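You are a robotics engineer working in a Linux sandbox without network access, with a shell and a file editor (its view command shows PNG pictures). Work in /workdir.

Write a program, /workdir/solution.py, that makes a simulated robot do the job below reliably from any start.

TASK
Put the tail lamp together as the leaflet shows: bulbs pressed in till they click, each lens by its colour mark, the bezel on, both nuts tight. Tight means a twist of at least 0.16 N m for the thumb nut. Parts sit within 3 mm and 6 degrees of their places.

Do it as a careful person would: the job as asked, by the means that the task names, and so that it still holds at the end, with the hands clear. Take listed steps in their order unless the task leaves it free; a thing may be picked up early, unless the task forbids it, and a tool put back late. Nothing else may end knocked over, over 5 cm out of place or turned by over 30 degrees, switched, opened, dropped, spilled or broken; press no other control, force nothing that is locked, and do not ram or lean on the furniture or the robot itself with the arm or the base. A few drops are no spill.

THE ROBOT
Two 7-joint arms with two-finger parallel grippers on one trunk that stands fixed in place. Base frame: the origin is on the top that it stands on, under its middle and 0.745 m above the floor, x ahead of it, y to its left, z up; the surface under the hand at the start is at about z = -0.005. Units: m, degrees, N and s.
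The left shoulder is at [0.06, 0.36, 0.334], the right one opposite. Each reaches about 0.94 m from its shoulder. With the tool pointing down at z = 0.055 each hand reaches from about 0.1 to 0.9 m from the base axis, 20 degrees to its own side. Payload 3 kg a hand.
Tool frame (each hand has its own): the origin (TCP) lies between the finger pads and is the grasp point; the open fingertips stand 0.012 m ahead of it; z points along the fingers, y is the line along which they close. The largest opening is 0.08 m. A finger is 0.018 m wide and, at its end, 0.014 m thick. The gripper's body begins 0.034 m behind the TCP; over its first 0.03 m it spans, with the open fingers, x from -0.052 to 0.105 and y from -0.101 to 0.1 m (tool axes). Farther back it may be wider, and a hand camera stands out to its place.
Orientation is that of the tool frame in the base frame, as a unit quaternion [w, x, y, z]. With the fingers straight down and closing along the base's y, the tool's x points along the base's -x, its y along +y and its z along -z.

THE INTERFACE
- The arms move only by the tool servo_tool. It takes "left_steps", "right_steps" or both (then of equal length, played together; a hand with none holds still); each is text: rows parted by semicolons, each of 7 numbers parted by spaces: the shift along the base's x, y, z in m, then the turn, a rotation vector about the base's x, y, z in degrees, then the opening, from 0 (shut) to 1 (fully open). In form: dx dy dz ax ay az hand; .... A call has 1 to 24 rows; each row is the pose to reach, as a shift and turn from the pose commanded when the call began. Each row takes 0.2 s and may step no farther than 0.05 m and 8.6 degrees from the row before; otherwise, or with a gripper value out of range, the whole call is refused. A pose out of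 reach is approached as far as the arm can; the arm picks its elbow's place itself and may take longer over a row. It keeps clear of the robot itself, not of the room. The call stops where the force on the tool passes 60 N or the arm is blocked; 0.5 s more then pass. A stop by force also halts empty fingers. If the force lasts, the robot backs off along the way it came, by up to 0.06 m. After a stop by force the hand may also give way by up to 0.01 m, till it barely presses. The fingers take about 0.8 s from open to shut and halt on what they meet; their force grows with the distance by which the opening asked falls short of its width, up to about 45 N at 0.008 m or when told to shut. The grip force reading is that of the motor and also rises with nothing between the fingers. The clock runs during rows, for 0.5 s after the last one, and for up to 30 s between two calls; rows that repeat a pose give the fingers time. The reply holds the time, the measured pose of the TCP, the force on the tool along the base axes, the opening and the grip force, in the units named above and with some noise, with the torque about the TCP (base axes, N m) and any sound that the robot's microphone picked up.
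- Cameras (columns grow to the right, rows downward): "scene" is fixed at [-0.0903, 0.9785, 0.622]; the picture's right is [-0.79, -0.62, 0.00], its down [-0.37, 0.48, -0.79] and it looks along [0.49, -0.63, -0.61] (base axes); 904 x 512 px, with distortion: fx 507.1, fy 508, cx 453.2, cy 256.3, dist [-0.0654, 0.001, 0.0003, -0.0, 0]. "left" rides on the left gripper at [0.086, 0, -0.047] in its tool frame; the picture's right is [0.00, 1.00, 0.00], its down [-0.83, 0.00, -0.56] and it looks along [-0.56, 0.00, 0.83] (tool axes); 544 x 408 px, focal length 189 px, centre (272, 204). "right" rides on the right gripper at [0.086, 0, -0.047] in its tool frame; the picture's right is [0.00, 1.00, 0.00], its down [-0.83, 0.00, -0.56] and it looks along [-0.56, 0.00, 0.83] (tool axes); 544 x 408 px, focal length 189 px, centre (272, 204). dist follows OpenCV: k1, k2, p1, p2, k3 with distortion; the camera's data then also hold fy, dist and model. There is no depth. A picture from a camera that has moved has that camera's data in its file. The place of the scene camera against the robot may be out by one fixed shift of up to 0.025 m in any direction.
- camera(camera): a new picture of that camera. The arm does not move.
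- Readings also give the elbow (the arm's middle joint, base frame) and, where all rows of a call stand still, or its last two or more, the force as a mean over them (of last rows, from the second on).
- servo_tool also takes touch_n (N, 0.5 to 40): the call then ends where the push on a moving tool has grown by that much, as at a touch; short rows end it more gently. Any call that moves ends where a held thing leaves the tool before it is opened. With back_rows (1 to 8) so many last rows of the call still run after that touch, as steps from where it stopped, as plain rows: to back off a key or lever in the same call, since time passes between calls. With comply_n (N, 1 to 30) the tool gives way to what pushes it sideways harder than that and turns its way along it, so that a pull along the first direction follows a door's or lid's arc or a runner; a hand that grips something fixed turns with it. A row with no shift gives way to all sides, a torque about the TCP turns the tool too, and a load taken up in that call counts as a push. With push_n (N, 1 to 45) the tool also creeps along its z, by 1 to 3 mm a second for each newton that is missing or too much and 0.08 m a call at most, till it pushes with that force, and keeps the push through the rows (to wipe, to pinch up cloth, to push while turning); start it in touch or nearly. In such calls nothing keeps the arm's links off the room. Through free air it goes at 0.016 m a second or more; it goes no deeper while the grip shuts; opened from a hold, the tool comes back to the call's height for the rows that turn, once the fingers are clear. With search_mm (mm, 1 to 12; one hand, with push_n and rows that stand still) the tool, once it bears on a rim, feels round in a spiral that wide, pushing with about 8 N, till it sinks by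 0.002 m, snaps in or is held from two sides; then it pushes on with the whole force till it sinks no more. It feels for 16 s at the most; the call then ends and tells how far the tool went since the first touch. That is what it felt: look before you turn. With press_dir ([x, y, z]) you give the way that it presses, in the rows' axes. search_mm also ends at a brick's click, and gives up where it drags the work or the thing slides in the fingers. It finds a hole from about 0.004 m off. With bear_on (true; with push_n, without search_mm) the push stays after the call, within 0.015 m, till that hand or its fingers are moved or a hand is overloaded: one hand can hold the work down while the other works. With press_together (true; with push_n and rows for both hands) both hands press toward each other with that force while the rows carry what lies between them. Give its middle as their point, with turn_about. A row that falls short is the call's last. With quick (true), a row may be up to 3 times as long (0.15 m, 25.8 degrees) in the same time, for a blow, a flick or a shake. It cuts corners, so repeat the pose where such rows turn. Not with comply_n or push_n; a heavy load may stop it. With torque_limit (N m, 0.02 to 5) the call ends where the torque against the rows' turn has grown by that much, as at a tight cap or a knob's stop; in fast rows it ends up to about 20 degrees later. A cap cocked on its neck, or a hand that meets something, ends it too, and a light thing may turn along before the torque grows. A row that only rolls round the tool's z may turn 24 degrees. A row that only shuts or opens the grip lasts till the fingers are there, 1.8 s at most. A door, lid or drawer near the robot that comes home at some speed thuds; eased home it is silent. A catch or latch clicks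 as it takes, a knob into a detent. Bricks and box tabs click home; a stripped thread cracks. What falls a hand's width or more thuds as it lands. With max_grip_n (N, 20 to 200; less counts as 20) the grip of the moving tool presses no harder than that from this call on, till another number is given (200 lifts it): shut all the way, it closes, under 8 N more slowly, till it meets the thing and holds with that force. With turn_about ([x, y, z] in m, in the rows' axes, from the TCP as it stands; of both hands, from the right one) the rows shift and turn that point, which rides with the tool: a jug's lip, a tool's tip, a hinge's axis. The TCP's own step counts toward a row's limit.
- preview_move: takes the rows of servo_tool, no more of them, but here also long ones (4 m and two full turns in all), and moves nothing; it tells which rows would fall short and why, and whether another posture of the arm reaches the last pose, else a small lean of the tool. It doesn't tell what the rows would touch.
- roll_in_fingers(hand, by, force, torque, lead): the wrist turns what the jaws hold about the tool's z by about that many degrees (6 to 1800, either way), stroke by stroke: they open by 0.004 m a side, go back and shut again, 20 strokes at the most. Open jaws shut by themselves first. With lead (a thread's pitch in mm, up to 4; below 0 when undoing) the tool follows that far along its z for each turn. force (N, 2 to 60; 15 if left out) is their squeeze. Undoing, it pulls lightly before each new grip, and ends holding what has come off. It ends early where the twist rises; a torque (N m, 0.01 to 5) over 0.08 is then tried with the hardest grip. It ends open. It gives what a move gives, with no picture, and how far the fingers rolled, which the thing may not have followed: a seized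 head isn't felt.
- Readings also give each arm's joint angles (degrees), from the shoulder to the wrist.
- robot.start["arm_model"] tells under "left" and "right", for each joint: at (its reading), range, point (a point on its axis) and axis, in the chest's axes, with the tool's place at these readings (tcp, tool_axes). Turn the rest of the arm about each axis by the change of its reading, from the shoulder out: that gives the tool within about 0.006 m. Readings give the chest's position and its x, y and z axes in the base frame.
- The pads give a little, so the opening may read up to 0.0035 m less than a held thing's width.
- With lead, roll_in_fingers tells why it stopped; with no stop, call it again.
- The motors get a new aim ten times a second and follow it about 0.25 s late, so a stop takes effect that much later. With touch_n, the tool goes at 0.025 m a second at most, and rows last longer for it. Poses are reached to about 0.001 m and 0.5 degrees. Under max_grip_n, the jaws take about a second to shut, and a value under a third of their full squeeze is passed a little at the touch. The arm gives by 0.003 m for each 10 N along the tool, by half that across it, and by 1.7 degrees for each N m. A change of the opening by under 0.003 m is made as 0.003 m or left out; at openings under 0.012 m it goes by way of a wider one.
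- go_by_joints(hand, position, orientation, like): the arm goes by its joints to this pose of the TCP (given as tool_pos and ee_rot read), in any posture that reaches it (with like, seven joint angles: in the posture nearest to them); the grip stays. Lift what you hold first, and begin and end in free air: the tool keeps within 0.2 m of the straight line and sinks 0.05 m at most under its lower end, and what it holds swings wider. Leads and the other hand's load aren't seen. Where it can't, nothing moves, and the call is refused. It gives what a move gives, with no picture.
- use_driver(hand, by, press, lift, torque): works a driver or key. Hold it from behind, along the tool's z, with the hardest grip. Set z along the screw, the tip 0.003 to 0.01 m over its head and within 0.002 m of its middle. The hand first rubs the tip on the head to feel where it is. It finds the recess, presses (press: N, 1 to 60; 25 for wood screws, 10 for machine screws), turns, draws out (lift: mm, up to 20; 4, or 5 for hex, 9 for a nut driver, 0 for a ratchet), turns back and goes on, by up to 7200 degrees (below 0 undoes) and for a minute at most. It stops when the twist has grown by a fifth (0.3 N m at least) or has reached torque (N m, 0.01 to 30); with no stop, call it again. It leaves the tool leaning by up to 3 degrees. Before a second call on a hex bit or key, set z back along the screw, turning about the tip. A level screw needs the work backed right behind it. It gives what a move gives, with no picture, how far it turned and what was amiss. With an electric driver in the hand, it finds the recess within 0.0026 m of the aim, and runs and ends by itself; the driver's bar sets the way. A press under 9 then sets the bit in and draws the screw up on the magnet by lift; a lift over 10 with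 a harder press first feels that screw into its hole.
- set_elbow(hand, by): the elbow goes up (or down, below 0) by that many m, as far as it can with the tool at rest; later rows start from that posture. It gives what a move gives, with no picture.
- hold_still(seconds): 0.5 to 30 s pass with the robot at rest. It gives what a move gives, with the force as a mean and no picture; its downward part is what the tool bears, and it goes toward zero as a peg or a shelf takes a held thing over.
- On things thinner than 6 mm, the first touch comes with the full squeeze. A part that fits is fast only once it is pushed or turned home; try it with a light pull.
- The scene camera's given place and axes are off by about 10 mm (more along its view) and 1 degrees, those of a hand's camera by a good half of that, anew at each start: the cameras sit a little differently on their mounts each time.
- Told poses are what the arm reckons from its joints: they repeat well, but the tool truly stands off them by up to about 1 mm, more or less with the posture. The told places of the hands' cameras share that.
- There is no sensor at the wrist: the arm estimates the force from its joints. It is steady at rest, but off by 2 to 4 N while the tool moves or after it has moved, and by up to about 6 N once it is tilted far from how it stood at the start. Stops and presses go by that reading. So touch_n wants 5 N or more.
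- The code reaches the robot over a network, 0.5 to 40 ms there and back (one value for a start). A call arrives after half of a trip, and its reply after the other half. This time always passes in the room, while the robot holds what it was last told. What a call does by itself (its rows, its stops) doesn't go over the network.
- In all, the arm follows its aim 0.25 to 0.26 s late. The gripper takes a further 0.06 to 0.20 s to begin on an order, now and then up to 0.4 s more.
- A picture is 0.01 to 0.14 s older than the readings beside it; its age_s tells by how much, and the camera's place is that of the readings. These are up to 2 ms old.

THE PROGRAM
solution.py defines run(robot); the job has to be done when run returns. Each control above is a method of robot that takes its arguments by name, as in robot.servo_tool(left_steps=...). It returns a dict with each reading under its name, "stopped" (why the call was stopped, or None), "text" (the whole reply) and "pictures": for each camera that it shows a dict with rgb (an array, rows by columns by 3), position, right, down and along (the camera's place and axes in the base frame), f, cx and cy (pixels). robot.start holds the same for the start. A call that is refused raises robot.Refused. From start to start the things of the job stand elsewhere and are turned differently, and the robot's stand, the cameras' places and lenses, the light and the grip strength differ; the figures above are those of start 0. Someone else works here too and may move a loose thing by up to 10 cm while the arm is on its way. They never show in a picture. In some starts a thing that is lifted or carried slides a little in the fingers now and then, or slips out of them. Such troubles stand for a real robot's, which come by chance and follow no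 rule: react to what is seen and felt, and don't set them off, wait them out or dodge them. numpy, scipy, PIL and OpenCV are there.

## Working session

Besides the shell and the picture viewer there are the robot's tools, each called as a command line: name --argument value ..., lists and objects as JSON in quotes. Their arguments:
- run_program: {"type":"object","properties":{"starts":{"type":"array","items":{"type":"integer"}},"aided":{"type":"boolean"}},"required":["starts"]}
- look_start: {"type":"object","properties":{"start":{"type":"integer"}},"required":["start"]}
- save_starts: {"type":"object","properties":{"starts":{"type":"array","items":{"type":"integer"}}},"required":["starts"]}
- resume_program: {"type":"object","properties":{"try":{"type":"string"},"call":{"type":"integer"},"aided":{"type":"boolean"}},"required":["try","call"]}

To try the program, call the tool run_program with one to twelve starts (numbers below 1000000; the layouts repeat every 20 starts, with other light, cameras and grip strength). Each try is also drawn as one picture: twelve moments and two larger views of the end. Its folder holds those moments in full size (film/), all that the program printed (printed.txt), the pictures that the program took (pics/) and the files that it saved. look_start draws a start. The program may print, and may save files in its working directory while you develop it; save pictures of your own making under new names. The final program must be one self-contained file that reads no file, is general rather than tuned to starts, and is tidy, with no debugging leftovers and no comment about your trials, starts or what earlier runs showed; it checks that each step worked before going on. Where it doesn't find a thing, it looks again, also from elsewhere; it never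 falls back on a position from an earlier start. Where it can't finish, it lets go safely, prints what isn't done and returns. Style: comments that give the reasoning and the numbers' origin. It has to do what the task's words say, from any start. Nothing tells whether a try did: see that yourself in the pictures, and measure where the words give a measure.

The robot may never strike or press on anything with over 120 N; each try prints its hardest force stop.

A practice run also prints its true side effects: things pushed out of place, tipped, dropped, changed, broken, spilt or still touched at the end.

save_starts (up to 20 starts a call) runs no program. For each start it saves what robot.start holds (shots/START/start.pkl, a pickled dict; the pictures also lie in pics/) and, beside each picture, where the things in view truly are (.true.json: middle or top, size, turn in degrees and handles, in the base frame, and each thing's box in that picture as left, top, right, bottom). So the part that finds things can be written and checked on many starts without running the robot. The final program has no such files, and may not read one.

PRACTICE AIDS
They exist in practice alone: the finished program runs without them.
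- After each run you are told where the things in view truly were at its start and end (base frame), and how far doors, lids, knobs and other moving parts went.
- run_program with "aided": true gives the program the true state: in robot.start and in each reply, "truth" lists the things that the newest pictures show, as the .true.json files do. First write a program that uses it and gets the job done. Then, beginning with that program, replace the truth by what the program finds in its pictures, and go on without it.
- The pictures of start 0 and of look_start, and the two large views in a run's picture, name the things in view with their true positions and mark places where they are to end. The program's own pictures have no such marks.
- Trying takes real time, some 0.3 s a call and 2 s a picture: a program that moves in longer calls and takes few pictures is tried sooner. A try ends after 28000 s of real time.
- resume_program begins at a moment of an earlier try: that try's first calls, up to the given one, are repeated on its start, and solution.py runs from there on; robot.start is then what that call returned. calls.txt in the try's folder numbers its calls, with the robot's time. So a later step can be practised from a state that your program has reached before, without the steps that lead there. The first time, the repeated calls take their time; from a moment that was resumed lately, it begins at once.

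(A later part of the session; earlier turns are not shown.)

```bash
cd /workdir && cat src/e_find.py src/f_arm.py
```

```text
# ---------------------------------------------------------------- finding things

CELL = 0.002
# The part of the table that the left hand can work on, as a map.
MAP = np.dstack(np.mgrid[0:0.72:CELL, -0.42:0.9:CELL])


def from_above(view, z, cells=MAP):
    """The view as a map of whatever lies at height z, and how steeply it sees each cell."""
    uv = view.project(np.dstack([cells, np.full(cells.shape[:2], z)]))
    steepness = np.cos(np.arctan2(flat_distance(cells, view.camera.p), view.camera.p[2] - z))
    return sample(view.rgb, uv), np.float32(steepness * view.shows(uv))


def likely_places(kind, views, table, count):
    """Where, and turned how, the map looks most like the kind does from above."""
    maps, steepness = zip(*(from_above(view, table + kind.rests[0][1] + kind.inside[0, 2] + 0.002) for view in views))
    weights = np.array(steepness) ** 10 + 1e-9
    likeness = cv2.GaussianBlur(np.float32(np.average(kind.likeness(np.array(maps)), 0, weights)), (0, 0), 1)
    half = int(np.linalg.norm(kind.outside, axis=1).max() / CELL) + 2
    scores, yaws = np.zeros((2, *likeness.shape), np.float32)
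    for yaw in kind.yaws:
        stencil = np.zeros((2 * half + 1, 2 * half + 1), np.float32)
        for points, sign in ((kind.inside, 1), (kind.outside, -1)):
            np.add.at(stencil, tuple(np.int32((turn(UP, yaw) @ points.T)[:2] / CELL + half + 0.5)), sign / len(points))
        score = cv2.filter2D(likeness, -1, stencil) * (np.max(steepness, 0) > 0.6)
        scores, yaws = np.maximum(score, scores), np.where(score > scores, yaw, yaws)
    peaks = np.nonzero((scores == ndimage.maximum_filter(scores, 15)) & (scores > 0.12))
    return [(MAP[peaks][i], yaws[peaks][i], scores[peaks][i]) for i in np.argsort(-scores[peaks])[:count]]


def best_views(views, point, count=3):
    showing = [view for view in views if view.shows(view.project(point))]
    return sorted(showing, key=lambda view: np.linalg.norm(view.camera.p - point))[:count]


def play(across, up, tilt, yaw):
    return np.array([across, across, up, tilt, tilt, yaw])


def with_base_found(bulb, views, within):
    """Turn a lying bulb so that its base covers the bright, yellowish streak beside the ball.

    The base mirrors the tray at its outline, so edges tell little about it.
    """
    poses = [bulb.turned(yaw) for yaw in sorted(range(-within, within, 3), key=abs)]
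    points = np.array([[(0, y, -z) for z in (16, 19, 22, 25)] for y in (-11, 11, -5, -2.5, 0, 2.5, 5)]) / 1000
    streak = 0
    for view in views:
        uv = view.project(np.array([pose(points) for pose in poses]))
        logs = np.log(sample(view.rgb, uv) + 15)
        tone = 4 * logs[..., 0] - 3 * logs[..., 2]
        rays = unit(np.array([pose(points[4]) for pose in poses]) - view.camera.p)
        past_ball = np.linalg.norm(np.cross(rays, bulb.p - view.camera.p), axis=-1) > 0.0135
        streak = streak + (tone[:, 2:].mean(1) - tone[:, :2].mean(1)) * past_ball * view.shows(uv[:, 4])
    return poses[np.argmax(streak.mean(1) + streak.min(1))]


def stands_out(kind, pose, views):
    """The share of its surroundings that a thing at this pose beats in its own colour."""
    shares = []
    for view in views:
        rim = outlines(kind, pose, view)[:, :3]
        inside = kind.sole if pose.axis[2] < -0.9 else kind.inside
        outside = rim + 0.005 * unit(rim) if kind.is_round else kind.outside
        pixels = (view.project(pose(points)) for points in (inside, outside))
        within, beside = (kind.likeness(sample(view.rgb, uv))[view.shows(uv)] for uv in pixels)
        if len(within) and len(beside):
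            shares.append(np.mean(np.percentile(within, 30) > beside + 0.15))
    return np.mean(sorted(shares)[-2:]) if shares else 0.0


def pose_at(kind, place, yaw, views, ground):
    """The way of lying at this place that the views bear out best, and how well (0 to 1)."""
    trials = []
    for rank, (tilt, height) in enumerate(kind.rests):
        point = np.r_[place, ground + height]
        near = best_views(views, point)
        for way in range(0, 360, 45) if tilt % 180 and kind is not BULB else [yaw]:
            pose, support = fit(kind.outline, Pose(point, turn(UP, way) @ turn(Y, tilt)), near,
                                play(0.004, 0.003, 0.3, 20 if kind.is_round else 2))
            share, afloat = stands_out(kind, pose, near), max(abs(pose.p[2] - point[2]) - 0.0015, 0)
            merit = support * min(share, 0.75) - 0.01 * rank - 40 * afloat
            trials.append((merit, support * share - 12 * afloat, pose, point, near))
    _, score, pose, point, near = max(trials, key=lambda trial: trial[0])
    if abs(pose.p[2] - point[2]) < 0.003:  # the ground tells its height better than distant views do
        pose = fit(kind.outline, pose.at_height(point[2]), near, play(0.002, 0.0001, 0.1, 1))[0]
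    if kind is BULB and near and pose.axis[2] < 0.9:
        pose = with_base_found(pose, near, 180)
    # A glimpse between the masks proves little: together the views have to show the whole thing.
    in_sight = sum(view.shows(view.project(pose(kind.outside))).mean() for view in near)
    return pose, score * min(in_sight, 1) ** 2


# ---------------------------------------------------------------- the arms

FULL_GAP = 0.08
FIRMEST = 200  # the limit on the grip that means none
COLUMN = np.array([0.06, 0.36, 0])  # the foot of the left arm
# From the arm model: nearer to its column than this, an arm that points down runs out
# of elbow and has to fold its wrist over. That in turn limits how high it can hover.
FOLD_RADIUS = 0.32
HOVER_BY_RADIUS = [0.16, 0.19, 0.22, FOLD_RADIUS], [0.07, 0.09, 0.105, 0.115]


class Arm:
    """One arm with its gripper and camera. Both arms share the newest readings."""

    def __init__(self, robot, side, readings):
        self.robot, self.side, self.readings = robot, side, readings
        self.sign = 1 if side == "left" else -1
        self.column = COLUMN * [1, self.sign, 1]
        # Rows count from the commanded pose, so that one is tracked beside the measured one.
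        self.aim, self.opening = self.pose, FULL_GAP
        self.correction, self.cast = Pose(), 1
        self.sounds = ""

    def read(self, name):
        return np.array(self.readings[f"{self.side}_{name}"])

    @property
    def pose(self):
        return Pose(self.read("tool_pos"), Rotation.from_quat(np.roll(self.read("ee_rot"), -1)).as_matrix())

    @property
    def gap(self):
        return float(self.read("finger_gap"))

    @property
    def fold(self):
        """The way (-1, 0 or 1) the wrist is folded: the forearm rolled over and the wrist bent backward."""
        roll, bend = self.read("joint angles")[4:6]
        return int(np.sign(roll)) if abs(roll) > 90 and bend < 20 else 0

    @property
    def is_holding(self):
        return self.opening == 0 and self.gap > 0.004

    def order(self, control, **arguments):
        try:
            reply = getattr(self.robot, control)(**arguments)
        except self.robot.Refused as refusal:
            raise Setback(f"{control} was refused: {refusal}") from None
        self.readings.update(reply)
        self.sounds += str(reply.get("heard") or "")
        return reply

    def look(self):
        self.order("hold_still", seconds=0.5)  # the arm settles, and the picture is older than the readings
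        picture = self.robot.camera(camera=self.side)["pictures"][self.side]
        return View(picture, self.pose, self.gap, self.correction, self.cast)

    def follow(self, path, **options):
        """Go through these poses, one a row; tell whether nothing stopped it."""
        for start in range(0, len(path), 24):
            leg = path[start:start + 24]
            rows = [" ".join(f"{v:.5f}" for v in (*self.aim.twist_to(pose), self.opening / FULL_GAP)) for pose in leg]
            reply = self.order("servo_tool", **{f"{self.side}_steps": ";".join(rows)}, **options)
            if reply["stopped"] or "out of reach" in reply["text"] or "push_n" in options:
                self.aim = self.pose
                return False
            self.aim = leg[-1]
        return True

    def slide(self, goal, step=0.03, spin=8, **options):
        """Go straight toward goal, by at most step and spin a row."""
        twist = self.aim.twist_to(goal)
        count = np.ceil(max(1, np.linalg.norm(twist[:3]) / step, np.linalg.norm(twist[3:]) / spin))
        return self.follow([self.aim.moved(twist * row / count) for row in np.arange(1, count + 1)], **options)

    def reach(self, goal, **options):
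        if not self.slide(goal, **options):
            raise Setback(f"the {self.side} hand was held up on its way")

    def grip(self, opening, force=FIRMEST):
        self.opening = min(opening, FULL_GAP)
        self.slide(self.aim, max_grip_n=force)

    def take_over(self, other, width):
        """Close on what the other hand holds, which lets go only once this one feels the right width."""
        opening = self.opening
        self.grip(0, 28)
        if abs(self.gap - width) > 0.004:
            self.grip(opening)
            raise Setback(f"the {self.side} hand missed what the other holds")
        other.grip(other.gap + 0.012)

    def lower(self, z, force=6):
        """Go straight down toward the height z; tell whether the hand or its load touched something."""
        goal = self.aim.at_height(z)
        touched = not self.slide(goal, step=0.003, touch_n=force)
        if touched:
            self.aim = goal.at_height(self.pose.p[2])
        return touched

    def wiggle_down(self, z):
        """Go down in a fine helix, so that a close-fitting part never rests long on an edge."""
        middle = self.aim
        helix = [middle.at_height(height).shifted(turn(UP, 60 * row) @ [0.0012, 0, 0])
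                 for row, height in enumerate(np.arange(middle.p[2], z, -0.0003))]
        self.follow(helix + [middle.at_height(z)], touch_n=20)  # rubbing round inside the fit takes about 10 N

    def bearings(self, pose):
        """Distance and heading of a pose from the column, and the tool's yaw against that heading."""
        azimuth = heading(pose.p - self.column)
        return flat_distance(pose.p, self.column), azimuth, wrap(heading(pose.R[:, 1]) - 90 - azimuth)

    def wrist_turn(self, pose, fold):
        """About how far the last joint is from the middle of its range (-45, give or take 164)."""
        return wrap(self.sign * self.bearings(pose)[2] - 160 * fold + 45)

    def fold_for(self, pose):
        """The way (-1, 0 or 1) to fold the wrist for a pose that points down; the present one if it will do."""
        leeway = 0.008 * (flat_distance(pose.p, self.aim.p) < 0.02)  # a small correction is no reason to change
        if self.bearings(pose)[0] > FOLD_RADIUS + (0.02 + leeway if self.fold else -0.005 - leeway):
            return 0
        return min((1, -1), key=lambda fold: abs(self.wrist_turn(pose, fold)) * (fold != self.fold or
                                                                               abs(self.wrist_turn(pose, fold)) > 120))

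    def strain(self, pose):
        return abs(self.wrist_turn(pose, self.fold_for(pose)))

    def can_reach(self, pose):
        """Whether a pose that points down is in reach."""
        radius, _, yaw = self.bearings(pose)
        # Near the column the camera has to be on the far side.
        least_yaw = np.interp(radius, [0.14, 0.16, 0.19, 0.21, 0.215], [181, 160, 140, 100, 0])
        return radius < 0.78 and abs(yaw) >= least_yaw and self.strain(pose) < 156 - 15 * abs(self.fold_for(pose))

    def posture_for(self, pose, fold):
        """Joint angles that are right at the gates, and elsewhere good enough to pick among the solutions."""
        azimuth, last = self.bearings(pose)[1], self.wrist_turn(pose, fold) - 45
        middle = [9, 53 * fold, 150, 162 * fold, -26] if fold else [-9, 0, 168, 0, 21]
        return [-self.sign * azimuth - 48 * fold, *middle, last]

    def pose_in(self, posture):
        """Where the arm model has the tool at these joint angles."""
        model = self.robot.start["arm_model"][self.side]
        pose = Pose(model["tcp"], np.transpose(model["tool_axes"]))
        for point, axis, angle in reversed(list(zip(model["point"], model["axis"], posture - model["at"]))):
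            pose = Pose(point, turn(axis, angle)) * Pose(point).inverse() * pose
        return pose.shifted(self.robot.start["chest position"])

    def swing(self, goal, posture=None):
        """Go by the joints."""
        posture = self.posture_for(goal, self.fold) if posture is None else posture
        orientation = np.roll(Rotation.from_matrix(goal.R).as_quat(), 1)
        reply = self.order("go_by_joints", hand=self.side, position=goal.p.tolist(),
                           orientation=orientation.tolist(), like=[float(angle) for angle in posture])
        self.aim = self.pose if reply["stopped"] else goal
        if reply["stopped"]:
            raise Setback(f"the {self.side} arm was stopped on its way")

    def hover(self, pose):
        """The pose, raised if need be so that the hand and its load clear all parts."""
        return pose.at_height(max(pose.p[2], np.interp(self.bearings(pose)[0], *HOVER_BY_RADIUS)))

    def gate(self, azimuth, yaw, fold):
        """A pose on a ring round the column, where the hand is free to turn any way."""
        place = [0.265, 0, 0.12] if fold else [0.335, 0, 0.125]
        return pointing_down(self.column + turn(UP, azimuth) @ place, azimuth + yaw)

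    def rise(self):
        goal = self.hover(self.aim)
        if goal.p[2] > self.aim.p[2] + 0.002:
            self.slide(goal, step=0.02)
        # A push leaves the commanded pose deeper than the tool stood; in free air the two agree again.
        if np.linalg.norm(self.pose.p - self.aim.p) > 0.0015:
            self.aim = self.pose
            self.slide(goal)

    def withdraw(self):
        self.rise()
        if self.aim.p[2] < 0.15:
            self.slide(self.gate(*self.bearings(self.aim)[1:], self.fold))

    def refold(self, fold):
        """Change the wrist's fold, by way of none. That swings the hand out, so it is done far from the leaflet."""
        self.withdraw()
        if fold != self.fold:
            self.swing(self.gate(60 * self.sign, self.bearings(self.aim)[2], self.fold))
            for stage in (0, fold) if fold and self.fold else (fold,):
                goal = self.posture_for(self.gate(60 * self.sign, self.sign * (160 * stage - 45), stage), stage)
                # The hand tips by 20 degrees on the way, which with a load is allowed only bit by bit.
                for posture in np.linspace(self.read("joint angles"), goal, 8)[1:]:
                    self.swing(self.pose_in(posture), posture)

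    def travel(self, goal):
        """Hover over a pose that points down. Long ways go by the joints, since long rows let the elbow wander."""
        twist, fold = self.aim.twist_to(goal), self.fold_for(goal)
        wrist_turns = self.wrist_turn(self.aim, fold) - self.wrist_turn(goal, fold)
        if np.linalg.norm(twist[:2]) > 0.12 or fold != self.fold or abs(wrist_turns) > 60:
            self.refold(fold)
            self.swing(self.gate(*self.bearings(goal)[1:], fold))
        self.rise()
        self.reach(self.hover(goal))

    def let_go(self):
        self.grip(self.gap + 0.01)
        self.rise()

    def set_down(self, pose):
        """Lower what the hand holds toward a pose until it touches, and leave it there."""
        self.travel(pose)
        self.lower(pose.p[2])
        self.let_go()

    def park(self):
        goal = pointing_down(self.column + turn(UP, 40 * self.sign) @ [0.4, 0, 0.32], 40 * self.sign)
        if np.linalg.norm(goal.p - self.aim.p) > 0.01:
            self.refold(0)
            self.swing(goal)
```

```bash
cd /workdir && cat src/g_bench.py
```

```text
# ---------------------------------------------------------------- what is known of the table

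# How many there are of each part; the large come first, so that no detail of theirs is taken for a small one.
PARTS = {**dict.fromkeys(LENSES, 1), BEZEL: 1, NUT: 2, BULB: 3}
CREDIBLE = 0.42  # the least share of a shape that pictures have to bear out; clutter gives up to about 0.4


@dataclass(eq=False)
class Thing:
    kind: Kind
    pose: Pose

    def carried_by(self, frame):
        return Thing(self.kind, frame * self.pose)

    @property
    def points(self):
        return self.pose(np.vstack(self.kind.solids + [self.kind.edges[:, :3]]))

    @property
    def top(self):
        return self.points[:, 2].max()

    @property
    def tilt(self):
        return angle_between(self.pose.axis, UP)

    @property
    def is_upright(self):
        return self.tilt < 30


class Bench:
    """The table's height and the things on it, as last seen."""

    def __init__(self, table):
        self.table = table
        self.leaflet = self.body = None
        self.views, self.lens_order, self.trays, self.rings, self.loose = [], [], [], [], []
        self.mounted = []  # their poses count from the body

    def update(self, views, held=None):
        """Find everything anew in views of the whole table."""
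        self.leaflet = self.best_match(LEAFLET, views)
        # The leaflet shows pictures of all the parts, which must not be taken for them.
        self.views = [view.without([self.leaflet]) for view in views]
        self.trays = [self.best_match(kind, self.views) for kind in TRAYS]
        self.find_body()
        self.loose = []
        for kind, count in PARTS.items():
            missing = count - sum(thing.kind is kind for thing in (*self.mounted, held) if thing)
            self.loose += self.sightings(kind)[:missing] if missing else []
        # A standing bulb hides its ring.
        self.rings = self.sightings(RING) + [Thing(RING, thing.pose.at_height(self.trays[0].top))
                                             for thing in self.loose if thing.kind is BULB and thing.is_upright]

    def best_match(self, kind, views):
        fits = []
        for place, yaw, score in likely_places(kind, views, self.table, 3):
            pose = Pose([*place, self.table], turn(UP, yaw))
            pose, support = fit(kind, pose, best_views(views, pose.p), play(0.004, 0.0005, 0.1, 2))
            fits.append((pose, score * support))
        if not fits:
            raise Setback(f"the {kind.name} is not to be seen")
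        return Thing(kind, max(fits, key=lambda found: found[1])[0])

    def ground(self, place):
        on_tray = any((abs(tray.pose.local([*place[:2], 0])) < tray.kind.inside.max(0))[:2].all() for tray in self.trays)
        return self.table + TRAY_FLOOR * on_tray

    def lamp(self, pose=None):
        """The body and the parts on it."""
        return [thing.carried_by(pose or self.body) for thing in (Thing(BODY, Pose()), *self.mounted)]

    def obstacles(self, but=None):
        things = [self.leaflet, *self.trays, *self.rings, *self.loose, *([] if but and but.kind is BODY else self.lamp())]
        return np.vstack([thing.points for thing in things if thing is not but])

    def fit_body(self, pose, views, slacks=(1, 0.2)):
        for slack in slacks:
            bare = [view.without(self.lamp(pose)[1:]) for view in best_views(views, pose.p) or views]
            pose, support = fit(BODY, pose, bare, play(0.003, 0.0001, 0.02, 1.5) * slack)
        return pose, support

    def mark_colours(self, pose):
        """For each colour mark, how much it is like each lens. From behind, the body's ridge hides the marks."""
        marks = []
        for mark in pose(MARKS):
            colours = [sample(view.rgb, view.project(mark + circle(0.002, 0))).mean(0)
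                       for view in best_views(self.views, mark, 6) if pose.local(view.camera.p)[1] < 0.5 * view.camera.p[2]]
            marks.append(np.median(colours, 0) if colours else np.zeros(3))
        return np.transpose([kind.likeness(np.array(marks)) for kind in LENSES])

    def find_body(self):
        """Its shape is the same from both ends; the colour marks, along one side, tell which is which."""
        fits = [self.fit_body(Pose([*place, self.table], turn(UP, yaw)), self.views)
                for place, yaw, _ in likely_places(BODY, self.views, self.table, 3)]
        pose, support = max(fits, key=lambda found: found[1], default=(None, 0))
        if support < CREDIBLE:
            raise Setback("the lamp body is not to be seen")
        ways = pose, pose * Pose(R=turn(UP, 180))
        if self.body:
            self.body = max(ways, key=lambda way: way.R[:, 0] @ self.body.R[:, 0])
            return
        readings = [(np.trace(colours[:, order]), way, [LENSES[i] for i in order])
                    for way, colours in zip(ways, map(self.mark_colours, ways))
                    for order in itertools.permutations(range(3))]
        print('marks', np.round([r[0] for r in readings], 2), 'support', round(support, 2))  # dbg
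        _, self.body, self.lens_order = max(readings, key=lambda reading: reading[0])

    def follow_body(self, view, slacks=(1, 0.2)):
        pose, support = self.fit_body(self.body, [view], slacks)
        print('  body', round(support, 2), (self.body.twist_to(pose) * [1e3, 1e3, 1e3, 1, 1, 1]).round(1))  # dbg
        if support < CREDIBLE:
            raise Setback("the lamp body is not where it was")
        self.body = pose

    def sightings(self, kind):
        """Things of this kind in the views, the surest first, apart from where something else is known to be."""
        taken = np.vstack([self.body(np.outer(SOCKETS + STUDS, X))] + [
            thing.pose(thing.kind.inside) for thing in self.loose + self.lamp()[1:]])
        places = likely_places(kind, self.views, self.table, 16 if kind.width < 0.03 else 6)
        if kind is LENSES[0]:  # on its head, only its flange is white
            places += likely_places(replace(kind, inside=kind.sole * [1, 1, -1]), self.views, self.table, 6)
        found = [pose_at(kind, place, yaw, self.views, self.ground(place)) for place, yaw, _ in places
                 if flat_distance(taken, place).min() > 0.01 and flat_distance(COLUMN, place) > 0.14]
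        found.sort(key=lambda sighting: -sighting[1])
        print('  sight', kind.name, [(round(float(s), 2), p.p.round(4).tolist(), round(angle_between(p.axis, UP))) for p, s in found if s > 0.3])  # dbg
        return [Thing(kind, pose) for pose, score in found if score > CREDIBLE]

    def follow(self, thing, view):
        """Place a loose thing anew. One view does not tell its height, so that is kept."""
        pose, support = fit(thing.kind.outline, thing.pose, [view], play(0.004, 0.0002, 0.2, 2))
        print('  follow', round(support, 2), (thing.pose.twist_to(pose)[:3] * 1e3).round(1))  # dbg
        if support < CREDIBLE:
            raise Setback(f"the {thing.kind.name} is not where it was")
        thing.pose = with_base_found(pose, [view], 12) if thing.kind is BULB and not thing.is_upright else pose

    def near_seat(self, seat, views):
        """The part that the views show on its seat or within a few mm of it, if any."""
        part = seat.carried_by(self.body)
        taller = [thing for thing in self.lamp()[1:] if thing.top > part.top - 0.001]
        views = [view.without(taller) for view in best_views(views, part.pose.p)]
        # With its height kept, a part that sits too high shows in a single view as shifted.
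        pose, score = fit(part.kind.outline, part.pose, views, play(0.002, 0.003 if len(views) > 1 else 0.0003, 1, 1))
        score *= stands_out(part.kind, pose, views)
        print('  filled', round(score, 2), round(stands_out(part.kind, pose, views), 2), ((self.body.local(pose.p) - seat.pose.p) * 1e3).round(1), round(angle_between(pose.axis, UP), 1))  # dbg
        truth(part)  # dbg
        return Thing(part.kind, pose) if score > CREDIBLE else None

    def sits_on(self, part, seat, high=0.003):
        """Whether a part was seen, and within the task's 3 mm and 6 degrees of its place."""
        if not part:
            return False
        off = self.body.local(part.pose.p) - seat.pose.p
        return np.hypot(*off[:2]) < 0.003 and off[2] < high and part.tilt < 6

    def open_spots(self, column):
        """Places on or between the trays, well away from all things and in easy reach from this column; the best first."""
        spots = MAP[::5, ::5].reshape(-1, 2)
        spots = spots[Delaunay(np.vstack([tray.points[:, :2] for tray in self.trays])).find_simplex(spots) >= 0]
        spots = np.c_[spots, np.full(len(spots), self.table)]
        spots = spots[(self.leaflet.pose.local(spots)[:, 0] < -HAND_RADIUS) & (flat_distance(spots, column) > FOLD_RADIUS)]
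        room = cKDTree(self.obstacles()[:, :2]).query(spots[:, :2])[0]
        print('  spot', room.max())  # dbg
        return spots[np.argsort(0.02 * flat_distance(spots, column) - np.minimum(room, 0.06))][:max(np.sum(room > 0.04), 30)]

    def roomy_place(self):
        """The nearest pose of the body at which the hand clears the column and the leaflet at all seats."""
        others = np.vstack([thing.points for thing in (self.leaflet, *self.trays, *self.loose)])
        twists = np.mgrid[-12:13, -12:13, 0:1, 0:1, 0:1, -15:16].reshape(6, -1).T * [0.01, 0.01, 0, 0, 0, 5]
        for twist in twists[np.argsort(np.linalg.norm(twists * [1, 1, 0, 0, 0, 0.0016], axis=1))]:
            seats = self.body.moved(twist)(np.outer(SOCKETS + STUDS, X))
            # The column is 0.11 in radius; at the palm's height the leaflet has leant back by 0.03 at least.
            room = min(flat_distance(seats, COLUMN).min() - 0.11, 0.03 - self.leaflet.pose.local(seats)[:, 0].max())
            if room < HAND_RADIUS + 0.005 * twist.any():
                continue
            way = [self.body.moved(share * twist) for share in (0.3, 0.6, 1) if twist.any()]
            if not any((abs(pose.local(others)) < [0.133, 0.053, 0.05]).all(1).any() for pose in way):  # 5 mm all round
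                return self.body.moved(twist)
        raise Setback("there is no room to work on the lamp body")
```

```bash
cd /workdir && cat src/h_job.py
```

```text
# ---------------------------------------------------------------- the job

# Where the left hand looks from: azimuth and radius round its column, yaw and pitch.
STATIONS = [(60, 0.38, 0, 25), (25, 0.38, 0, 25), (-10, 0.35, 0, 30), (-45, 0.38, 0, 25), (-62, 0.58, 0, 25), (-50, 0.35, 80, 0)]
# For each part: the height of its origin when it is mounted, how far above that it is clear of the lamp,
# and how far above it may stand once it has found its seat, before it is pressed or screwed home.
SEATS = {BULB: (0.044, 0.02, 0.005), **dict.fromkeys(LENSES, (0.04, 0.047, 0.004)),
         BEZEL: (0.023, 0.05, 0.003), NUT: (0.036, 0.018, 0.008)}
THREAD_PITCH = 0.001  # M6
THREAD = 0.006        # a nut's way from where it catches down to the bezel
TIGHT = 0.25          # the task's 0.16 N m and the noise of the arm's estimate
STROKE = 48           # half a stroke on a nut; any wider, the fingers would sweep the lens
OVER_RIM = 0.0065     # a grasp on a small part has to be this much higher to clear a tray's rim
LEAN, TIP = 13, 55    # how far a hand near the table can pitch, with its camera going down and going up
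TRIES = 8             # for each part


def seat_of(kind, x=0.0):
    return Thing(kind, Pose([x, 0, SEATS[kind][0]]))


@dataclass
class Grasp:
    pose: Pose
    width: float
    cost: float = 0.0        # how much worse than the ideal it is, as a loss of clearance
    makeshift: bool = False  # good only for moving the thing into the open
    opening: float = 0.0
    merit: float = 0.0


def grasps_for(thing):
    """The ways to take a thing from above."""
    kind, top = thing.kind, thing.pose.p + thing.kind.hold * UP
    lengthwise = heading(thing.pose.R[:, 0])
    if kind is BODY:
        return [Grasp(pointing_down(top, lengthwise + way), kind.width) for way in (0, 180)]
    if kind is BEZEL:  # its middle ring has 16 flats; held on the corners between them, it would swivel
        return [Grasp(pointing_down(top + up * UP, lengthwise + way + skew), kind.width, 2 * up + abs(skew) / 8000)
                for way in (0, 180) for skew in np.arange(-3, 4, 2) * 180 / 16 for up in (0, 0.003)]
    if thing.is_upright:
        return [Grasp(pointing_down(top + up * UP, yaw), kind.width, up)
                for yaw in range(0, 360, 10) for up in ((0, OVER_RIM) if kind is NUT else (0,))]
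    waist = thing.pose(kind.waist * UP)
    top = np.r_[waist[:2], max(waist[2], thing.points[:, 2].min() + 0.012) + 0.004]
    lean = 0 if kind is BULB else -LEAN
    if thing.tilt > 150:
        return [Grasp(pointing_down(top + up * UP, yaw, lean), kind.width, up) for yaw in range(0, 360, 10) for up in (0, 0.004)]
    # A lying part can be stood up only where its foot points away from the camera. Between a ring
    # and the rim any grasp has to do: with the fingertips above those, or from end to end.
    foot = heading(-thing.pose.axis)
    along, ends = turn(UP, foot) @ X, np.percentile(np.vstack(kind.pieces)[:, 2], (0, 100))
    return ([Grasp(pointing_down(top - back * along, foot + skew, lean), kind.width, abs(skew) / 8000 + back / 3)
             for skew in range(-20, 21, 5) for back in (0, 0.002, 0.004)]
            + [Grasp(pointing_down(top + up * UP, foot + way + skew), kind.width, 0.005 + abs(skew) / 4e4 + up / 6, True)
               for way in (0, 180) for skew in range(-40, 41, 10) for up in (0, OVER_RIM)]
            + [Grasp(pointing_down(top - ends.mean() * along, foot + way), np.ptp(ends), 0.005, True) for way in (-90, 90)])


def clear_of_column(grasp):
    """Right beside the column an upright wrist would meet it, so there the hand leans outward."""
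    if flat_distance(grasp.pose.p, COLUMN) > 0.175:
        return grasp
    return replace(grasp, pose=grasp.pose * Pose(R=turn(Y, -LEAN)), makeshift=True)


class Fitter:
    def __init__(self, robot):
        readings = dict(robot.start)
        self.left, self.right = Arm(robot, "left", readings), Arm(robot, "right", readings)
        self.bench = None
        self.held = None    # the part in the left hand; its pose counts from the tool
        self.source = None  # the tool's pose where that was picked up
        self.thread_left = THREAD

    # ---- looking round

    def tour(self, offset):
        """Views of the whole table; the offset moves the stations on by so many degrees."""
        arm = self.left
        arm.refold(0)
        views = []
        for azimuth, radius, yaw, pitch in STATIONS:
            arm.swing(pointing_down(arm.column + turn(UP, azimuth + offset) @ [radius, 0, 0.24], azimuth + yaw, pitch))
            views.append(arm.look().without([self.held.carried_by(arm.pose)] if self.held else []))
        return views

    def survey(self, offset):
        """Look the table over. The first time, the same views calibrate the camera."""
        self.right.park()
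        views = self.tour(offset)
        if not self.bench:
            cast = colour_cast(views)
            for view in views:
                view.rgb /= cast
            correction, table = calibrate(views)
            for view in views:
                view.correct(correction)
            self.left.cast, self.left.correction, self.bench = cast, correction, Bench(table)
        self.bench.update(views, self.held)

    # ---- picking up and putting down

    def plan_grasp(self, thing):
        """The grasp that leaves the hand most room, up to the 5 mm that cover the errors of sight and arm."""
        arm, obstacles = self.left, self.bench.obstacles(but=thing)
        is_tall = obstacles[:, 2] > thing.pose.p[2] + 0.025  # only then can the palm meet it
        obstacles = obstacles[np.argsort(flat_distance(obstacles, thing.pose.p) - 0.07 * is_tall)[:3000]]
        options = []
        for grasp, spare in itertools.product(map(clear_of_column, grasps_for(thing)), (0.016, 0.007)):
            if arm.can_reach(grasp.pose):
                room = min(clearance(grasp.pose, grasp.width + spare, obstacles), 0.005)
                merit = room + 5 * min(room - 0.001, 0) + spare / 10 - grasp.cost - arm.strain(grasp.pose) / 2e5
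                options += [replace(grasp, opening=grasp.width + spare, merit=merit)] * bool(room > -0.003)
        if not options:
            raise Setback(f"the {thing.kind.name} is out of reach")
        return max(options, key=lambda option: option.merit)

    def take_hold(self, thing):
        """Close the left hand on a thing, looking twice on the way down: someone may move it."""
        arm, name = self.left, thing.kind.name
        grasp = self.plan_grasp(thing)
        arm.grip(grasp.opening)
        arm.travel(grasp.pose)
        self.bench.follow(thing, arm.look())
        grasp = self.plan_grasp(thing)
        print('  grasp', round(grasp.merit * 1e3, 1), round(grasp.cost * 1e3, 1), grasp.makeshift, np.round(arm.bearings(grasp.pose), 3))  # dbg
        arm.travel(grasp.pose)
        arm.grip(grasp.opening)
        if arm.lower(thing.top + 0.02):
            raise Setback(f"something is in the way to the {name}")
        before = thing.pose.p
        self.bench.follow(thing, arm.look())
        truth(thing)  # dbg
        goal = grasp.pose.shifted(thing.pose.p - before)
        arm.reach(goal.at_height(arm.aim.p[2]))
        if arm.lower(goal.p[2]) and arm.pose.p[2] > goal.p[2] + 0.002:
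            raise Setback(f"the fingers met something beside the {name}")
        arm.grip(0, 30)
        if abs(arm.gap - grasp.width) > 0.004:
            arm.grip(grasp.opening)
            raise Setback(f"the fingers missed the {name}")
        return grasp

    def handiest(self, kind):
        things = [thing for thing in self.bench.loose if thing.kind is kind]
        if not things:
            raise Setback(f"no {kind.name} is to be seen")
        return max(things, key=lambda thing: self.plan_grasp(thing).merit)

    def fetch(self, thing):
        """Get a part into the left hand."""
        arm, grasp = self.left, self.take_hold(thing)
        self.bench.loose = [other for other in self.bench.loose if other is not thing]
        self.held, self.source = thing.carried_by(arm.pose.inverse()), arm.aim
        self.held.pose.p[1] = 0  # the jaws centre it
        self.thread_left = THREAD
        arm.rise()
        self.feel_grip()
        if grasp.makeshift:
            # Lay it so that the wrist is as far from its limits now as at the proper grasp.
            spot = Pose(self.bench.open_spots(COLUMN)[0], grasp.pose.R)
            skew = wrap(heading(thing.pose.axis) - heading(spot.R[:, 0]))
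            self.put_down(spot.turned(-45 - skew / 2 - arm.bearings(spot)[2]))
            raise Setback(f"the {thing.kind.name} had to be moved into the open")
        if thing.kind is not BULB and not thing.is_upright:
            self.tip_up()
            raise Setback(f"the {thing.kind.name} had toppled")

    def tip_up(self):
        """Set a toppled lens or nut down, tipped so far toward upright that it falls onto its next face."""
        arm, obstacles = self.left, self.bench.obstacles()
        # The wrist bends that far only with the fingers pointing away from the column.
        poses = [pointing_down(spot + 0.025 * UP, heading(spot - COLUMN) + yaw, TIP)
                 for spot in self.bench.open_spots(COLUMN)[::3] for yaw in (-100, -130, -160)]
        goal = max(poses, key=lambda pose: min(clearance(pose, FULL_GAP, obstacles), 0.02,
                                               flat_distance(pose(WRIST), COLUMN) - FOLD_RADIUS))
        print('  tip', clearance(goal, FULL_GAP, obstacles), np.round(arm.bearings(goal), 3))  # dbg
        level = goal * Pose(R=turn(Y, -TIP))
        arm.travel(level)
        arm.slide(arm.hover(goal), spin=5)
        arm.lower(self.bench.table)
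        arm.let_go()
        self.held = None
        arm.slide(arm.hover(level), spin=5)

    def put_down(self, pose):
        self.left.set_down(pose.at_height(self.bench.table))
        self.held = None

    def feel_grip(self):
        if self.left.gap < self.held.kind.width / 2:
            name, self.held = self.held.kind.name, None
            raise Setback(f"the {name} has slipped out of the fingers")

    def see_grip(self):
        """See how the part sits in the fingers, since it may slide; return the view with the part masked."""
        view, kind = self.left.look(), self.held.kind
        self.feel_grip()
        slack = play(0.001, 0.002, 6 if kind is BULB else 0.5, 1)
        pose, support = fit(kind, view.tool * self.held.pose, [view], slack)
        # If it isn't where it was, try in turn each way that it can move between the pads.
        for way in np.diag(play(0.003, 0.003, 4, 4))[[2, 0, 4, 5] * 2]:
            if support < 0.55:
                starts = [view.tool * (view.tool.inverse() * pose).moved(step * way) for step in range(-3, 4)]
                pose, support = max((fit(kind, start, [view], slack) for start in starts), key=lambda found: found[1])
        self.held.pose = view.tool.inverse() * pose
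        print('  held', round(support, 2), (self.held.pose.p * 1e3).round(1), np.degrees(self.held.pose.axis[:2]).round(1))  # dbg
        truth(Thing(kind, pose))  # dbg
        if support < CREDIBLE:
            raise Setback(f"the {kind.name} has shifted in the fingers")
        return view.without([self.held.carried_by(view.tool)])

    def stand_up(self):
        """The right hand holds a lying bulb's base like a vice, while the left swings round the ball to its top."""
        left, right = self.left, self.right
        # Midway between the arms, and high enough for an upright palm. A lying bulb's base dips by 12 degrees.
        ball, down = np.array([0.36, 0.05, 0.24]), turn(X, 12) @ -Y
        left.refold(0)
        left.swing(pointing_down(ball, -90))
        # The jaws may or may not have squared a bulb that they took askew.
        skew = -(left.aim * self.held.pose).axis[0] / 2
        vice = Pose(ball + 0.027 * down + 0.022 * skew * X, np.c_[-X, np.cross(down, X), -down])
        right.grip(0.032)
        right.swing(vice.shifted(0.06 * down), posture=[26, 21, -5, 153, 113, 101, -84])
        try:
            self.see_grip()
            left.reach(left.aim.shifted(ball - left.aim(self.held.pose.p)))
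            right.reach(vice, step=0.005, touch_n=8)
            right.take_over(left, BULB_BASE)
            self.held = None
            left.reach(pointing_down(ball - BULB.hold * down, -90, -78) * Pose(R=turn(X, -np.degrees(skew))))
            left.take_over(right, BULB.width)
            self.held = Thing(BULB, Pose(BULB.hold * UP, turn(Y, 180)))
        finally:
            right.slide(vice.shifted(0.06 * down), step=0.01)
        right.park()
        left.swing(left.gate(-45, -45, 0).at_height(0.18))

    def make_room(self):
        """Lift the bare body to a better place, if it lies too near the column or the leaflet to work on."""
        arm, bench = self.left, self.bench
        goal = bench.roomy_place()
        if np.allclose(bench.body.twist_to(goal), 0):
            return
        print('  move body', bench.body.twist_to(goal))  # dbg
        body = Thing(BODY, bench.body)
        self.take_hold(body)
        try:
            arm.reach(arm.aim.shifted(0.01 * UP), step=0.004)
            arm.reach(goal * body.pose.inverse() * arm.aim, step=0.008, spin=4)
        finally:
            arm.lower(bench.table + BODY.hold - 0.005, force=10)  # till the table bears most of its weight
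            arm.let_go()
        bench.body = goal
        bench.follow_body(arm.look())

    # ---- mounting

    def tool_over(self, seat):
        """The tool's pose that has the held part, or else its own middle, on the seat.

        The jaws close across the body, where they miss the neighbours; of the two ways the easier
        is taken, and in a near tie the present one.
        """
        place = self.bench.body * seat.pose
        lengthwise = heading(place.R[:, 0])
        tool = min((pointing_down(place.p, lengthwise + yaw) for yaw in (0, 180)),
                   key=lambda pose: self.left.strain(pose) - 3 * pose.R[:, 0] @ self.left.aim.R[:, 0])
        if not self.held:
            return tool.shifted(seat.kind.hold * UP)
        part = tool * self.held.pose
        skew = 0 if seat.kind.is_round else wrap(2 * (lengthwise - heading(part.R[:, 0]))) / 2
        tool = tool.moved(np.r_[0, 0, 0, np.degrees(np.cross(part.axis, UP)) + skew * UP])
        return tool.shifted(place.p - tool(self.held.pose.p))

    def line_up(self, seat):
        """Bring the part over its seat. Both are in the same picture, so the camera's errors mostly cancel."""
        arm = self.left
        arm.travel(self.tool_over(seat))
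        for slacks in ((1, 0.2), (0.2,)):  # from low down, few edges tell the body's place along its length
            self.bench.follow_body(self.see_grip(), slacks)
            truth(Thing(BODY, self.bench.body))  # dbg
            goal = self.tool_over(seat)
            if self.held.tilt < 165:  # leaning more, the palm would meet the neighbours
                self.put_down(self.source)
                raise Setback(f"the {seat.kind.name} sat askew in the fingers")
            arm.reach(goal.shifted(SEATS[seat.kind][1] * UP), step=0.01)
        return goal

    def insert(self, seat):
        """Lower the held part into its seat. If it stops high, press a little; then feel round for the hole."""
        arm, goal = self.left, self.line_up(seat)
        deep_enough = goal.p[2] + SEATS[seat.kind][2]
        arm.sounds, forces = "", (6, 12, None, 12)
        if seat.kind is BEZEL:
            # Caught on a lens or a stud it would tip in the fingers and jam, the worse the harder it is pressed.
            arm.reach(goal.shifted(0.039 * UP), step=0.005)
            arm.wiggle_down(goal.p[2] + 0.013)
            forces = (6, 12)
        for force in forces:
            if force:
                arm.lower(goal.p[2] - 0.004, force)
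            else:
                arm.follow([arm.aim] * 8, push_n=10, search_mm=5)
            print('  short', force or 'search', round((arm.pose.p[2] - goal.p[2]) * 1e3, 1), 'off', (goal.local(arm.pose.p)[:2] * 1e3).round(1))  # dbg
            self.feel_grip()
            if arm.pose.p[2] < deep_enough:
                return
        raise Setback(f"the {seat.kind.name} did not find its seat")

    def press_home(self, seat):
        """Press on the bulb's top with the shut fingers, which can't cant it as a grip can, till it clicks."""
        arm = self.left
        arm.travel(self.tool_over(seat))
        arm.grip(0)
        if not arm.lower(seat.carried_by(self.bench.body).top + 0.005):
            raise Setback("there is no bulb in the socket")
        upright = arm.pose.p
        for _ in range(9):
            if "snap" in arm.sounds or "click" in arm.sounds:
                print('  click at', arm.read("wrist_force")[2])  # dbg
                arm.rise()
                arm.grip(FULL_GAP / 2)
                return
            # The arm gives 0.3 mm a newton, so a step adds 7 N; a push fit takes 42 N at the most.
            # It also gives sideways, which is made up for: a leaning bulb snaps upright with a hard jolt.
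            if arm.read("wrist_force")[2] < 49:
                arm.slide(arm.aim.shifted(np.r_[1.3 * (upright - arm.pose.p)[:2], -0.002]), step=0.001)
        raise Setback("the bulb did not click")

    def stroke_nut(self, middle, gently):
        """Make one stroke, from a fresh grip; tell whether the twist rose to the limit."""
        arm, half = self.left, 10 if gently else STROKE
        arm.reach(middle.turned(half).shifted(max(self.thread_left, 0) * UP))
        arm.grip(0, FIRMEST if gently else 25)
        if arm.gap < NUT.width / 2:
            raise Setback("there is no nut on the stud")
        if gently:  # this bears down with 12 N, which helps the lamp's weight to keep it from turning along
            arm.slide(arm.aim.shifted(-0.004 * UP), step=0.002)
        return self.twist_nut(arm.aim.turned(-2 * half).shifted(-THREAD_PITCH * half / 180 * UP), 2.5 if gently else 8)

    def twist_nut(self, goal, spin):
        arm, before = self.left, self.left.pose
        arm.slide(goal, spin=spin, torque_limit=TIGHT)
        resisted = "torque" in (arm.readings["stopped"] or "")
        self.thread_left += THREAD_PITCH * before.twist_to(arm.pose)[5] / 360
        print('  stops', 'oX'[resisted] if spin < 8 else '.1'[resisted], round(self.thread_left * 360e3))  # dbg
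        arm.grip(NUT.width + 0.008)
        return resisted

    def screw_down(self, seat):
        """Run the nut down in long strokes, and make the last half turn in short, slow ones until it is tight.

        The torque reading wanders, now and then by as much as the limit, so it takes four stops in a row.
        """
        arm = self.left
        if self.held:  # the thread has to catch before the fingers let go
            place, self.held = arm.pose(self.held.pose.p), None
            self.twist_nut(Pose(place, turn(UP, -STROKE)) * arm.aim.shifted(-place), spin=8)
        else:
            arm.grip(NUT.width + 0.008)
            arm.travel(self.tool_over(seat))
            self.bench.follow_body(arm.look())
            arm.travel(self.tool_over(seat))
            arm.lower(self.tool_over(seat).p[2] + THREAD)
            place = arm.pose.p
        lowest, stops = self.tool_over(seat), 0
        middle, end = Pose(place, lowest.R).at_height(lowest.p[2]), min(self.thread_left, 0) - THREAD_PITCH / 2
        while stops < 4:
            if self.thread_left < end:
                raise Setback("the nut did not come tight")
            stops = stops + 1 if self.stroke_nut(middle, gently=stops or self.thread_left < THREAD_PITCH / 2) else 0

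    def mount(self, seat, afresh):
        """Fit one part. After a setback it may be on its seat already, or caught on that seat's rim."""
        arm, bench = self.left, self.bench
        print('==', seat.kind.name)  # dbg
        part = None if afresh or self.held else bench.near_seat(seat, bench.views)
        if not self.held and not bench.sits_on(part, seat, SEATS[seat.kind][2]):
            if not bench.mounted and not part:
                self.make_room()
            self.fetch(part or self.handiest(seat.kind))
        if self.held:
            if seat.kind is BULB and self.held.tilt < 135:
                self.stand_up()
            self.insert(seat)
        if seat.kind is NUT:
            self.screw_down(seat)
        if self.held:
            arm.let_go()
            self.held = None
        if seat.kind is BULB:
            self.press_home(seat)
        self.inspect(seat)
        bench.mounted.append(seat)

    def inspect(self, seat):
        """See that a part sits on its seat; from all round, if one view leaves a doubt, as a highlight can."""
        bench = self.bench
        self.left.travel(self.tool_over(seat))
        view = self.left.look()
        with contextlib.suppress(Setback):
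            bench.follow_body(view)
            if bench.sits_on(bench.near_seat(seat, [view]), seat):
                return
        self.survey(offset=0)
        if not bench.sits_on(bench.near_seat(seat, bench.views), seat):
            raise Setback(f"the {seat.kind.name} is not seen on its seat")

    # ---- the whole

    def free_hands(self, both):
        """Set down what the right hand was left with, and on request the left hand's part."""
        left, right = self.left, self.right
        if right.is_holding:
            left.park()
            spot = self.bench.open_spots(right.column)[0]
            right.set_down(pointing_down(spot, heading(spot - right.column)))
        if not left.is_holding:
            self.held = None
        if self.held and both:
            self.put_down(self.source)

    def to_do(self):
        """The empty seats, in the leaflet's order."""
        seats = ([seat_of(BULB, x) for x in SOCKETS] + [seat_of(*lens) for lens in zip(self.bench.lens_order, SOCKETS)]
                 + [seat_of(BEZEL)] + [seat_of(NUT, x) for x in STUDS])
        return seats[len(self.bench.mounted):]

    def work(self):
        """Fit part after part. Any setback leads to a fresh look at everything, from other places in turn."""
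        for arm in (self.right, self.left):
            arm.slide(arm.aim.at_height(max(arm.aim.p[2], 0.32)))  # over the leaflet's top
        setbacks = 0
        while setbacks < TRIES:
            try:
                self.free_hands(both=setbacks % 2 == 0)
                self.survey(offset=4 * (setbacks % 3))
                for seat in self.to_do():
                    self.mount(seat, afresh=not setbacks)
                    setbacks = 0
                return
            except Setback as why:
                print(f"Setback: {why}.")
                setbacks += 1
                if setbacks == 5: break  # dbg

    def finish(self):
        """Let go, get the hands clear and tell what is left undone."""
        for step in (lambda: self.free_hands(both=True), self.right.park, self.left.park):
            try:
                step()
            except Setback as why:
                print(f"Setback: {why}.")
        done = [seat.kind for seat in self.bench.mounted] if self.bench else []
        undone = [f"{count - done.count(kind)} {kind.name}" for kind, count in PARTS.items() if done.count(kind) < count]
        print(f"Not fitted: {', '.join(undone)}." if undone else "The tail lamp is assembled.")


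def run(robot):
    fitter = Fitter(robot)
    try:
        fitter.work()
    finally:
        fitter.finish()
```

```bash
cd /workdir && cat dev/hook.py dev/sm.py dev/tloose.py dev/lg.sh dev/sub.py; ls runs | tail -30; df -h /workdir | tail -1
```

```text
# ---- dev hooks
import sys,pickle,time
np.set_printoptions(suppress=True,precision=4,linewidth=200)
SHOTS=[]; TRUTH={}
class Spy:
    def __init__(s,robot): s._r=robot; s.start=robot.start; s.Refused=robot.Refused; s.n=0; s.last=robot.start; s.log=open('log.txt','w',buffering=1); s.f=open('shots.pk','wb'); s.k=0
    def __getattr__(s,name):
        def call(**kw):
            h=kw.get('hand') or ('right' if 'right_steps' in kw else 'left'); s.n+=1
            short={k:(v if not k.endswith('steps') else '%dx[%s]'%(v.count(';')+1,' '.join('%g'%round(float(a),4 if i<3 else 2) for i,a in enumerate(v.split(';')[-1].split())))) for k,v in kw.items() if k not in('orientation','hand')}
            short=' '.join(f"{k[:6]}={np.round(v,3).tolist() if isinstance(v,list) else v}" for k,v in short.items())
            try: r=getattr(s._r,name)(**kw)
            except s.Refused as e: print(f'#{s.n} REFUSED',name,short,e,file=s.log); raise
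            if name=='camera':
                c=kw['camera']; pic=dict(r['pictures'][c]); q=s.last[c+'_ee_rot']
                pic.update(pose=(np.array(s.last[c+'_tool_pos']),Rotation.from_quat([*q[1:],q[0]]).as_matrix()),gap=s.last[c+'_finger_gap'],truth=r.get('truth'),h=c,tag=f'#{s.n}')
                pic['rgb']=cv2.imencode('.png',pic['rgb'],[16,1])[1]; pickle.dump(pic,s.f); s.f.flush(); TRUTH['now']=r.get('truth')
                print(f'#{s.n} shot {s.k}',file=s.log); s.k+=1
            else:
                s.last=r
                if name!='hold_still' or r.get('heard'):
                    extra=[l for l in r['text'].split('\n') if not l.startswith(('left_','right_','chest','time_s','truth','stopped','left joints allow','right joints allow'))]
                    print(f"#{s.n} t{r['time_s']} {name[:5]} {h[0]} {short} -> {r[h+'_tool_pos']} F{r[h+'_wrist_force']} Tz{r[h+'_torque'][2]} g{r[h+'_finger_gap']}/{r[h+'_finger_force']} q{np.round(r[h+'_joint angles']).astype(int).tolist()}".replace(', ',' '),(r['stopped'] or '')[:60],' '.join(extra)[:260],file=s.log)
            return r
        return call
_run=run
def run(robot):
    spy=Spy(robot); out=sys.stdout; sys.stdout=spy.log; t=time.process_time()
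    try: _run(spy)
    finally: sys.stdout=out; print('calls',spy.n,'shots',spy.k,'cpu',round(time.process_time()-t))
def truth(thing):
    T=[t for t in TRUTH.get('now') or [] if thing.kind.name in t['name']]
    if T:
        c=thing.pose({BULB:[0,0,-.008],BODY:[0,0,.019]}.get(thing.kind,[0,0,0])); t=min(T,key=lambda t:np.linalg.norm(t['centre']-c))
        print('    truth',t['name'],t['centre'],'err',((c-t['centre'])*1e3).round(1),'tilt',t['tilt'],round(thing.tilt,1),'yaw',t['yaw'],round(heading(thing.pose.R[:,0]),1))
import sys,glob,re
# one line per attempt
for d in sorted(glob.glob('/workdir/runs/'+sys.argv[1])):
    print('---',d.split('/')[-1]); out=''
    for l in open(d+'/log.txt'):
        l=l.rstrip(); w=l.split()
        nums=lambda s:[float(x) for x in re.findall(r'-?\d+\.?\d*',s)]
        if l.startswith('=='): print(out) if out else 0; out=w[1][:5]+':'
        elif l.startswith('  grasp'): out+=f" g{w[1]}{'M' if w[3]=='True' else ''} r{nums(l)[2]:.2f}"
        elif l.startswith('  held'): n=nums(l); out+=f" h{n[0]*100:.0f}"+(f"{n[1:]}" if n[0]<.6 or abs(n[1])>2.5 or abs(n[3]-{'bulb:':4,'thumb':7.5,'bezel':6}.get(out[:5],-1))>3.5 or 5<abs(n[4])<50 or abs(n[5])>5 else '')
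        elif l.startswith('  body') and float(w[1])<.55: out+=' b'+w[1]
        elif l.startswith('  follow') and float(w[1])<.6: out+=' fo'+w[1]
        elif l.startswith('  short'): n=nums(l)[-3:]; out+=f" SEARCH{n}" if 'search' in l else f" s{n[0]}"
        elif l.startswith('  click'): out+=' click'+w[2]
        elif l.startswith('  stops'): out+=w[1]
        elif l.startswith('  filled'): n=nums(l); out+=f" F{n[0]*100:.0f}/{(n[2]**2+n[3]**2+n[4]**2)**.5:.1f}"
        elif l.startswith('Setback'): out+=f' !{call}'+l[8:70]
        elif l.startswith(('Not f','The tail')): out+='\n'+l
        elif l.startswith('#'):
            call=w[0]
            if 'heard' in l and 'snap' not in l: out+=f' [{call} '+l.split('heard:')[1][:20]+']'
            if 'left the tool' in l or 'held thing' in l: out+=f' [{call} LEFT TOOL]'
            if 'out of reach' in l or 'fell short' in l: out+=f' [{call} reach]'
    print(out)
# check the survey's sightings against the truth, for every tour in the runs
exec(open('dev/lib.py').read())
import io,contextlib
for run in sorted(sum((glob.glob('runs/'+a) for a in sys.argv[2:]),[])):
    V,z=load(run); high=[i for i,v in enumerate(V) if v.tool.p[2]>.2 and v.gap>.03]; tours=[i for i in high if abs(heading(V[i].tool.p-COLUMN)-64)<6 and i+5 in high]
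    tours=eval('tours'+sys.argv[1]); print(run[5:],end=' ')
    for i in tours:
        views=V[i:i+6]; b=Bench(z); o=io.StringIO(); T={(t['name'],tuple(t['centre'])):t for v in views for t in v.truth}.values()
        with contextlib.redirect_stdout(o): b.update(views)
        out=[]; lines=[l for l in o.getvalue().split('\n') if 'sight' in l]
        for th in b.loose:
            sc=[s for l in lines if th.kind.name in l for s,p,t in eval(l[l.index('['):]) if flat_distance(p,th.pose.p)<.001][0]
            c=[t for t in T if th.kind.name in t['name']]
            if not T:
                if th.kind is NUT or th.kind is LENSES[0]: out.append(f'{th.kind.name[:3]}{th.tilt:.0f}:{sc}')
                continue
            t=min(c,key=lambda t:flat_distance(t['centre'],th.pose.p)); e=np.linalg.norm(th.pose([0,0,-.008*(th.kind is BULB)])-t['centre'])*1e3
            if e>4 or abs(t['tilt']-th.tilt)>10 or sc<.55 or (t['tilt']>10 and th.kind is not BULB): out.append(f"{th.kind.name[:3]}{th.tilt:.0f}/{t['tilt']}:{sc}"+(f' e{e:.0f}' if e>3 else ''))
        print(views[0].tag,len(b.loose),*out,end=' | ')
    print()
#!/bin/bash
# lg.sh RUN from to : compact log
awk -v a=$2 -v b=$3 '/^#/{n=substr($1,2)+0} n>=a&&n<=b' /workdir/runs/$1/log.txt | sed -e 's/ like=\[[^]]*\]//' -e 's/ positi=\[[^]]*\]//' -e 's/left_s=\|right_=//' -e 's/ t[0-9.]* / /' -e 's/stopped in row/STOP/' -e 's/ (left hand): the force on the tool//' -e 's/servo //' -e 's/ head pan, tilt: \[[^]]*\]//' -e 's/ stops so far.*//' | cut -c1-${4:-200}
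def sub(f,a,b):
    import glob
    f=glob.glob(f'/workdir/src/{f}_*.py')[0] if len(f)==1 else f
    s=open(f).read(); assert s.count(a)==1,(f,a,s.count(a)); open(f,'w').write(s.replace(a,b))

def between(f,a,b,new):
    import glob
    f=glob.glob(f'/workdir/src/{f}_*.py')[0]; s=open(f).read(); i=s.index(a); j=s.index(b,i); open(f,'w').write(s[:i]+new+s[j:])
032_start5
033_start12
034_start12
035_start12
036_start12
037_start12
038_start12
039_start12
040_start11
040_start12
040_start14
040_start15
040_start16
040_start17
040_start18
040_start19
041_start18
042_start12
043_start12
044_start200
044_start201
044_start202
044_start203
044_start204
044_start212
044_start216
044_start218
045_start212
046_start205
046_start207
/dev/vda        252G  4.6G   77G   6% /
```

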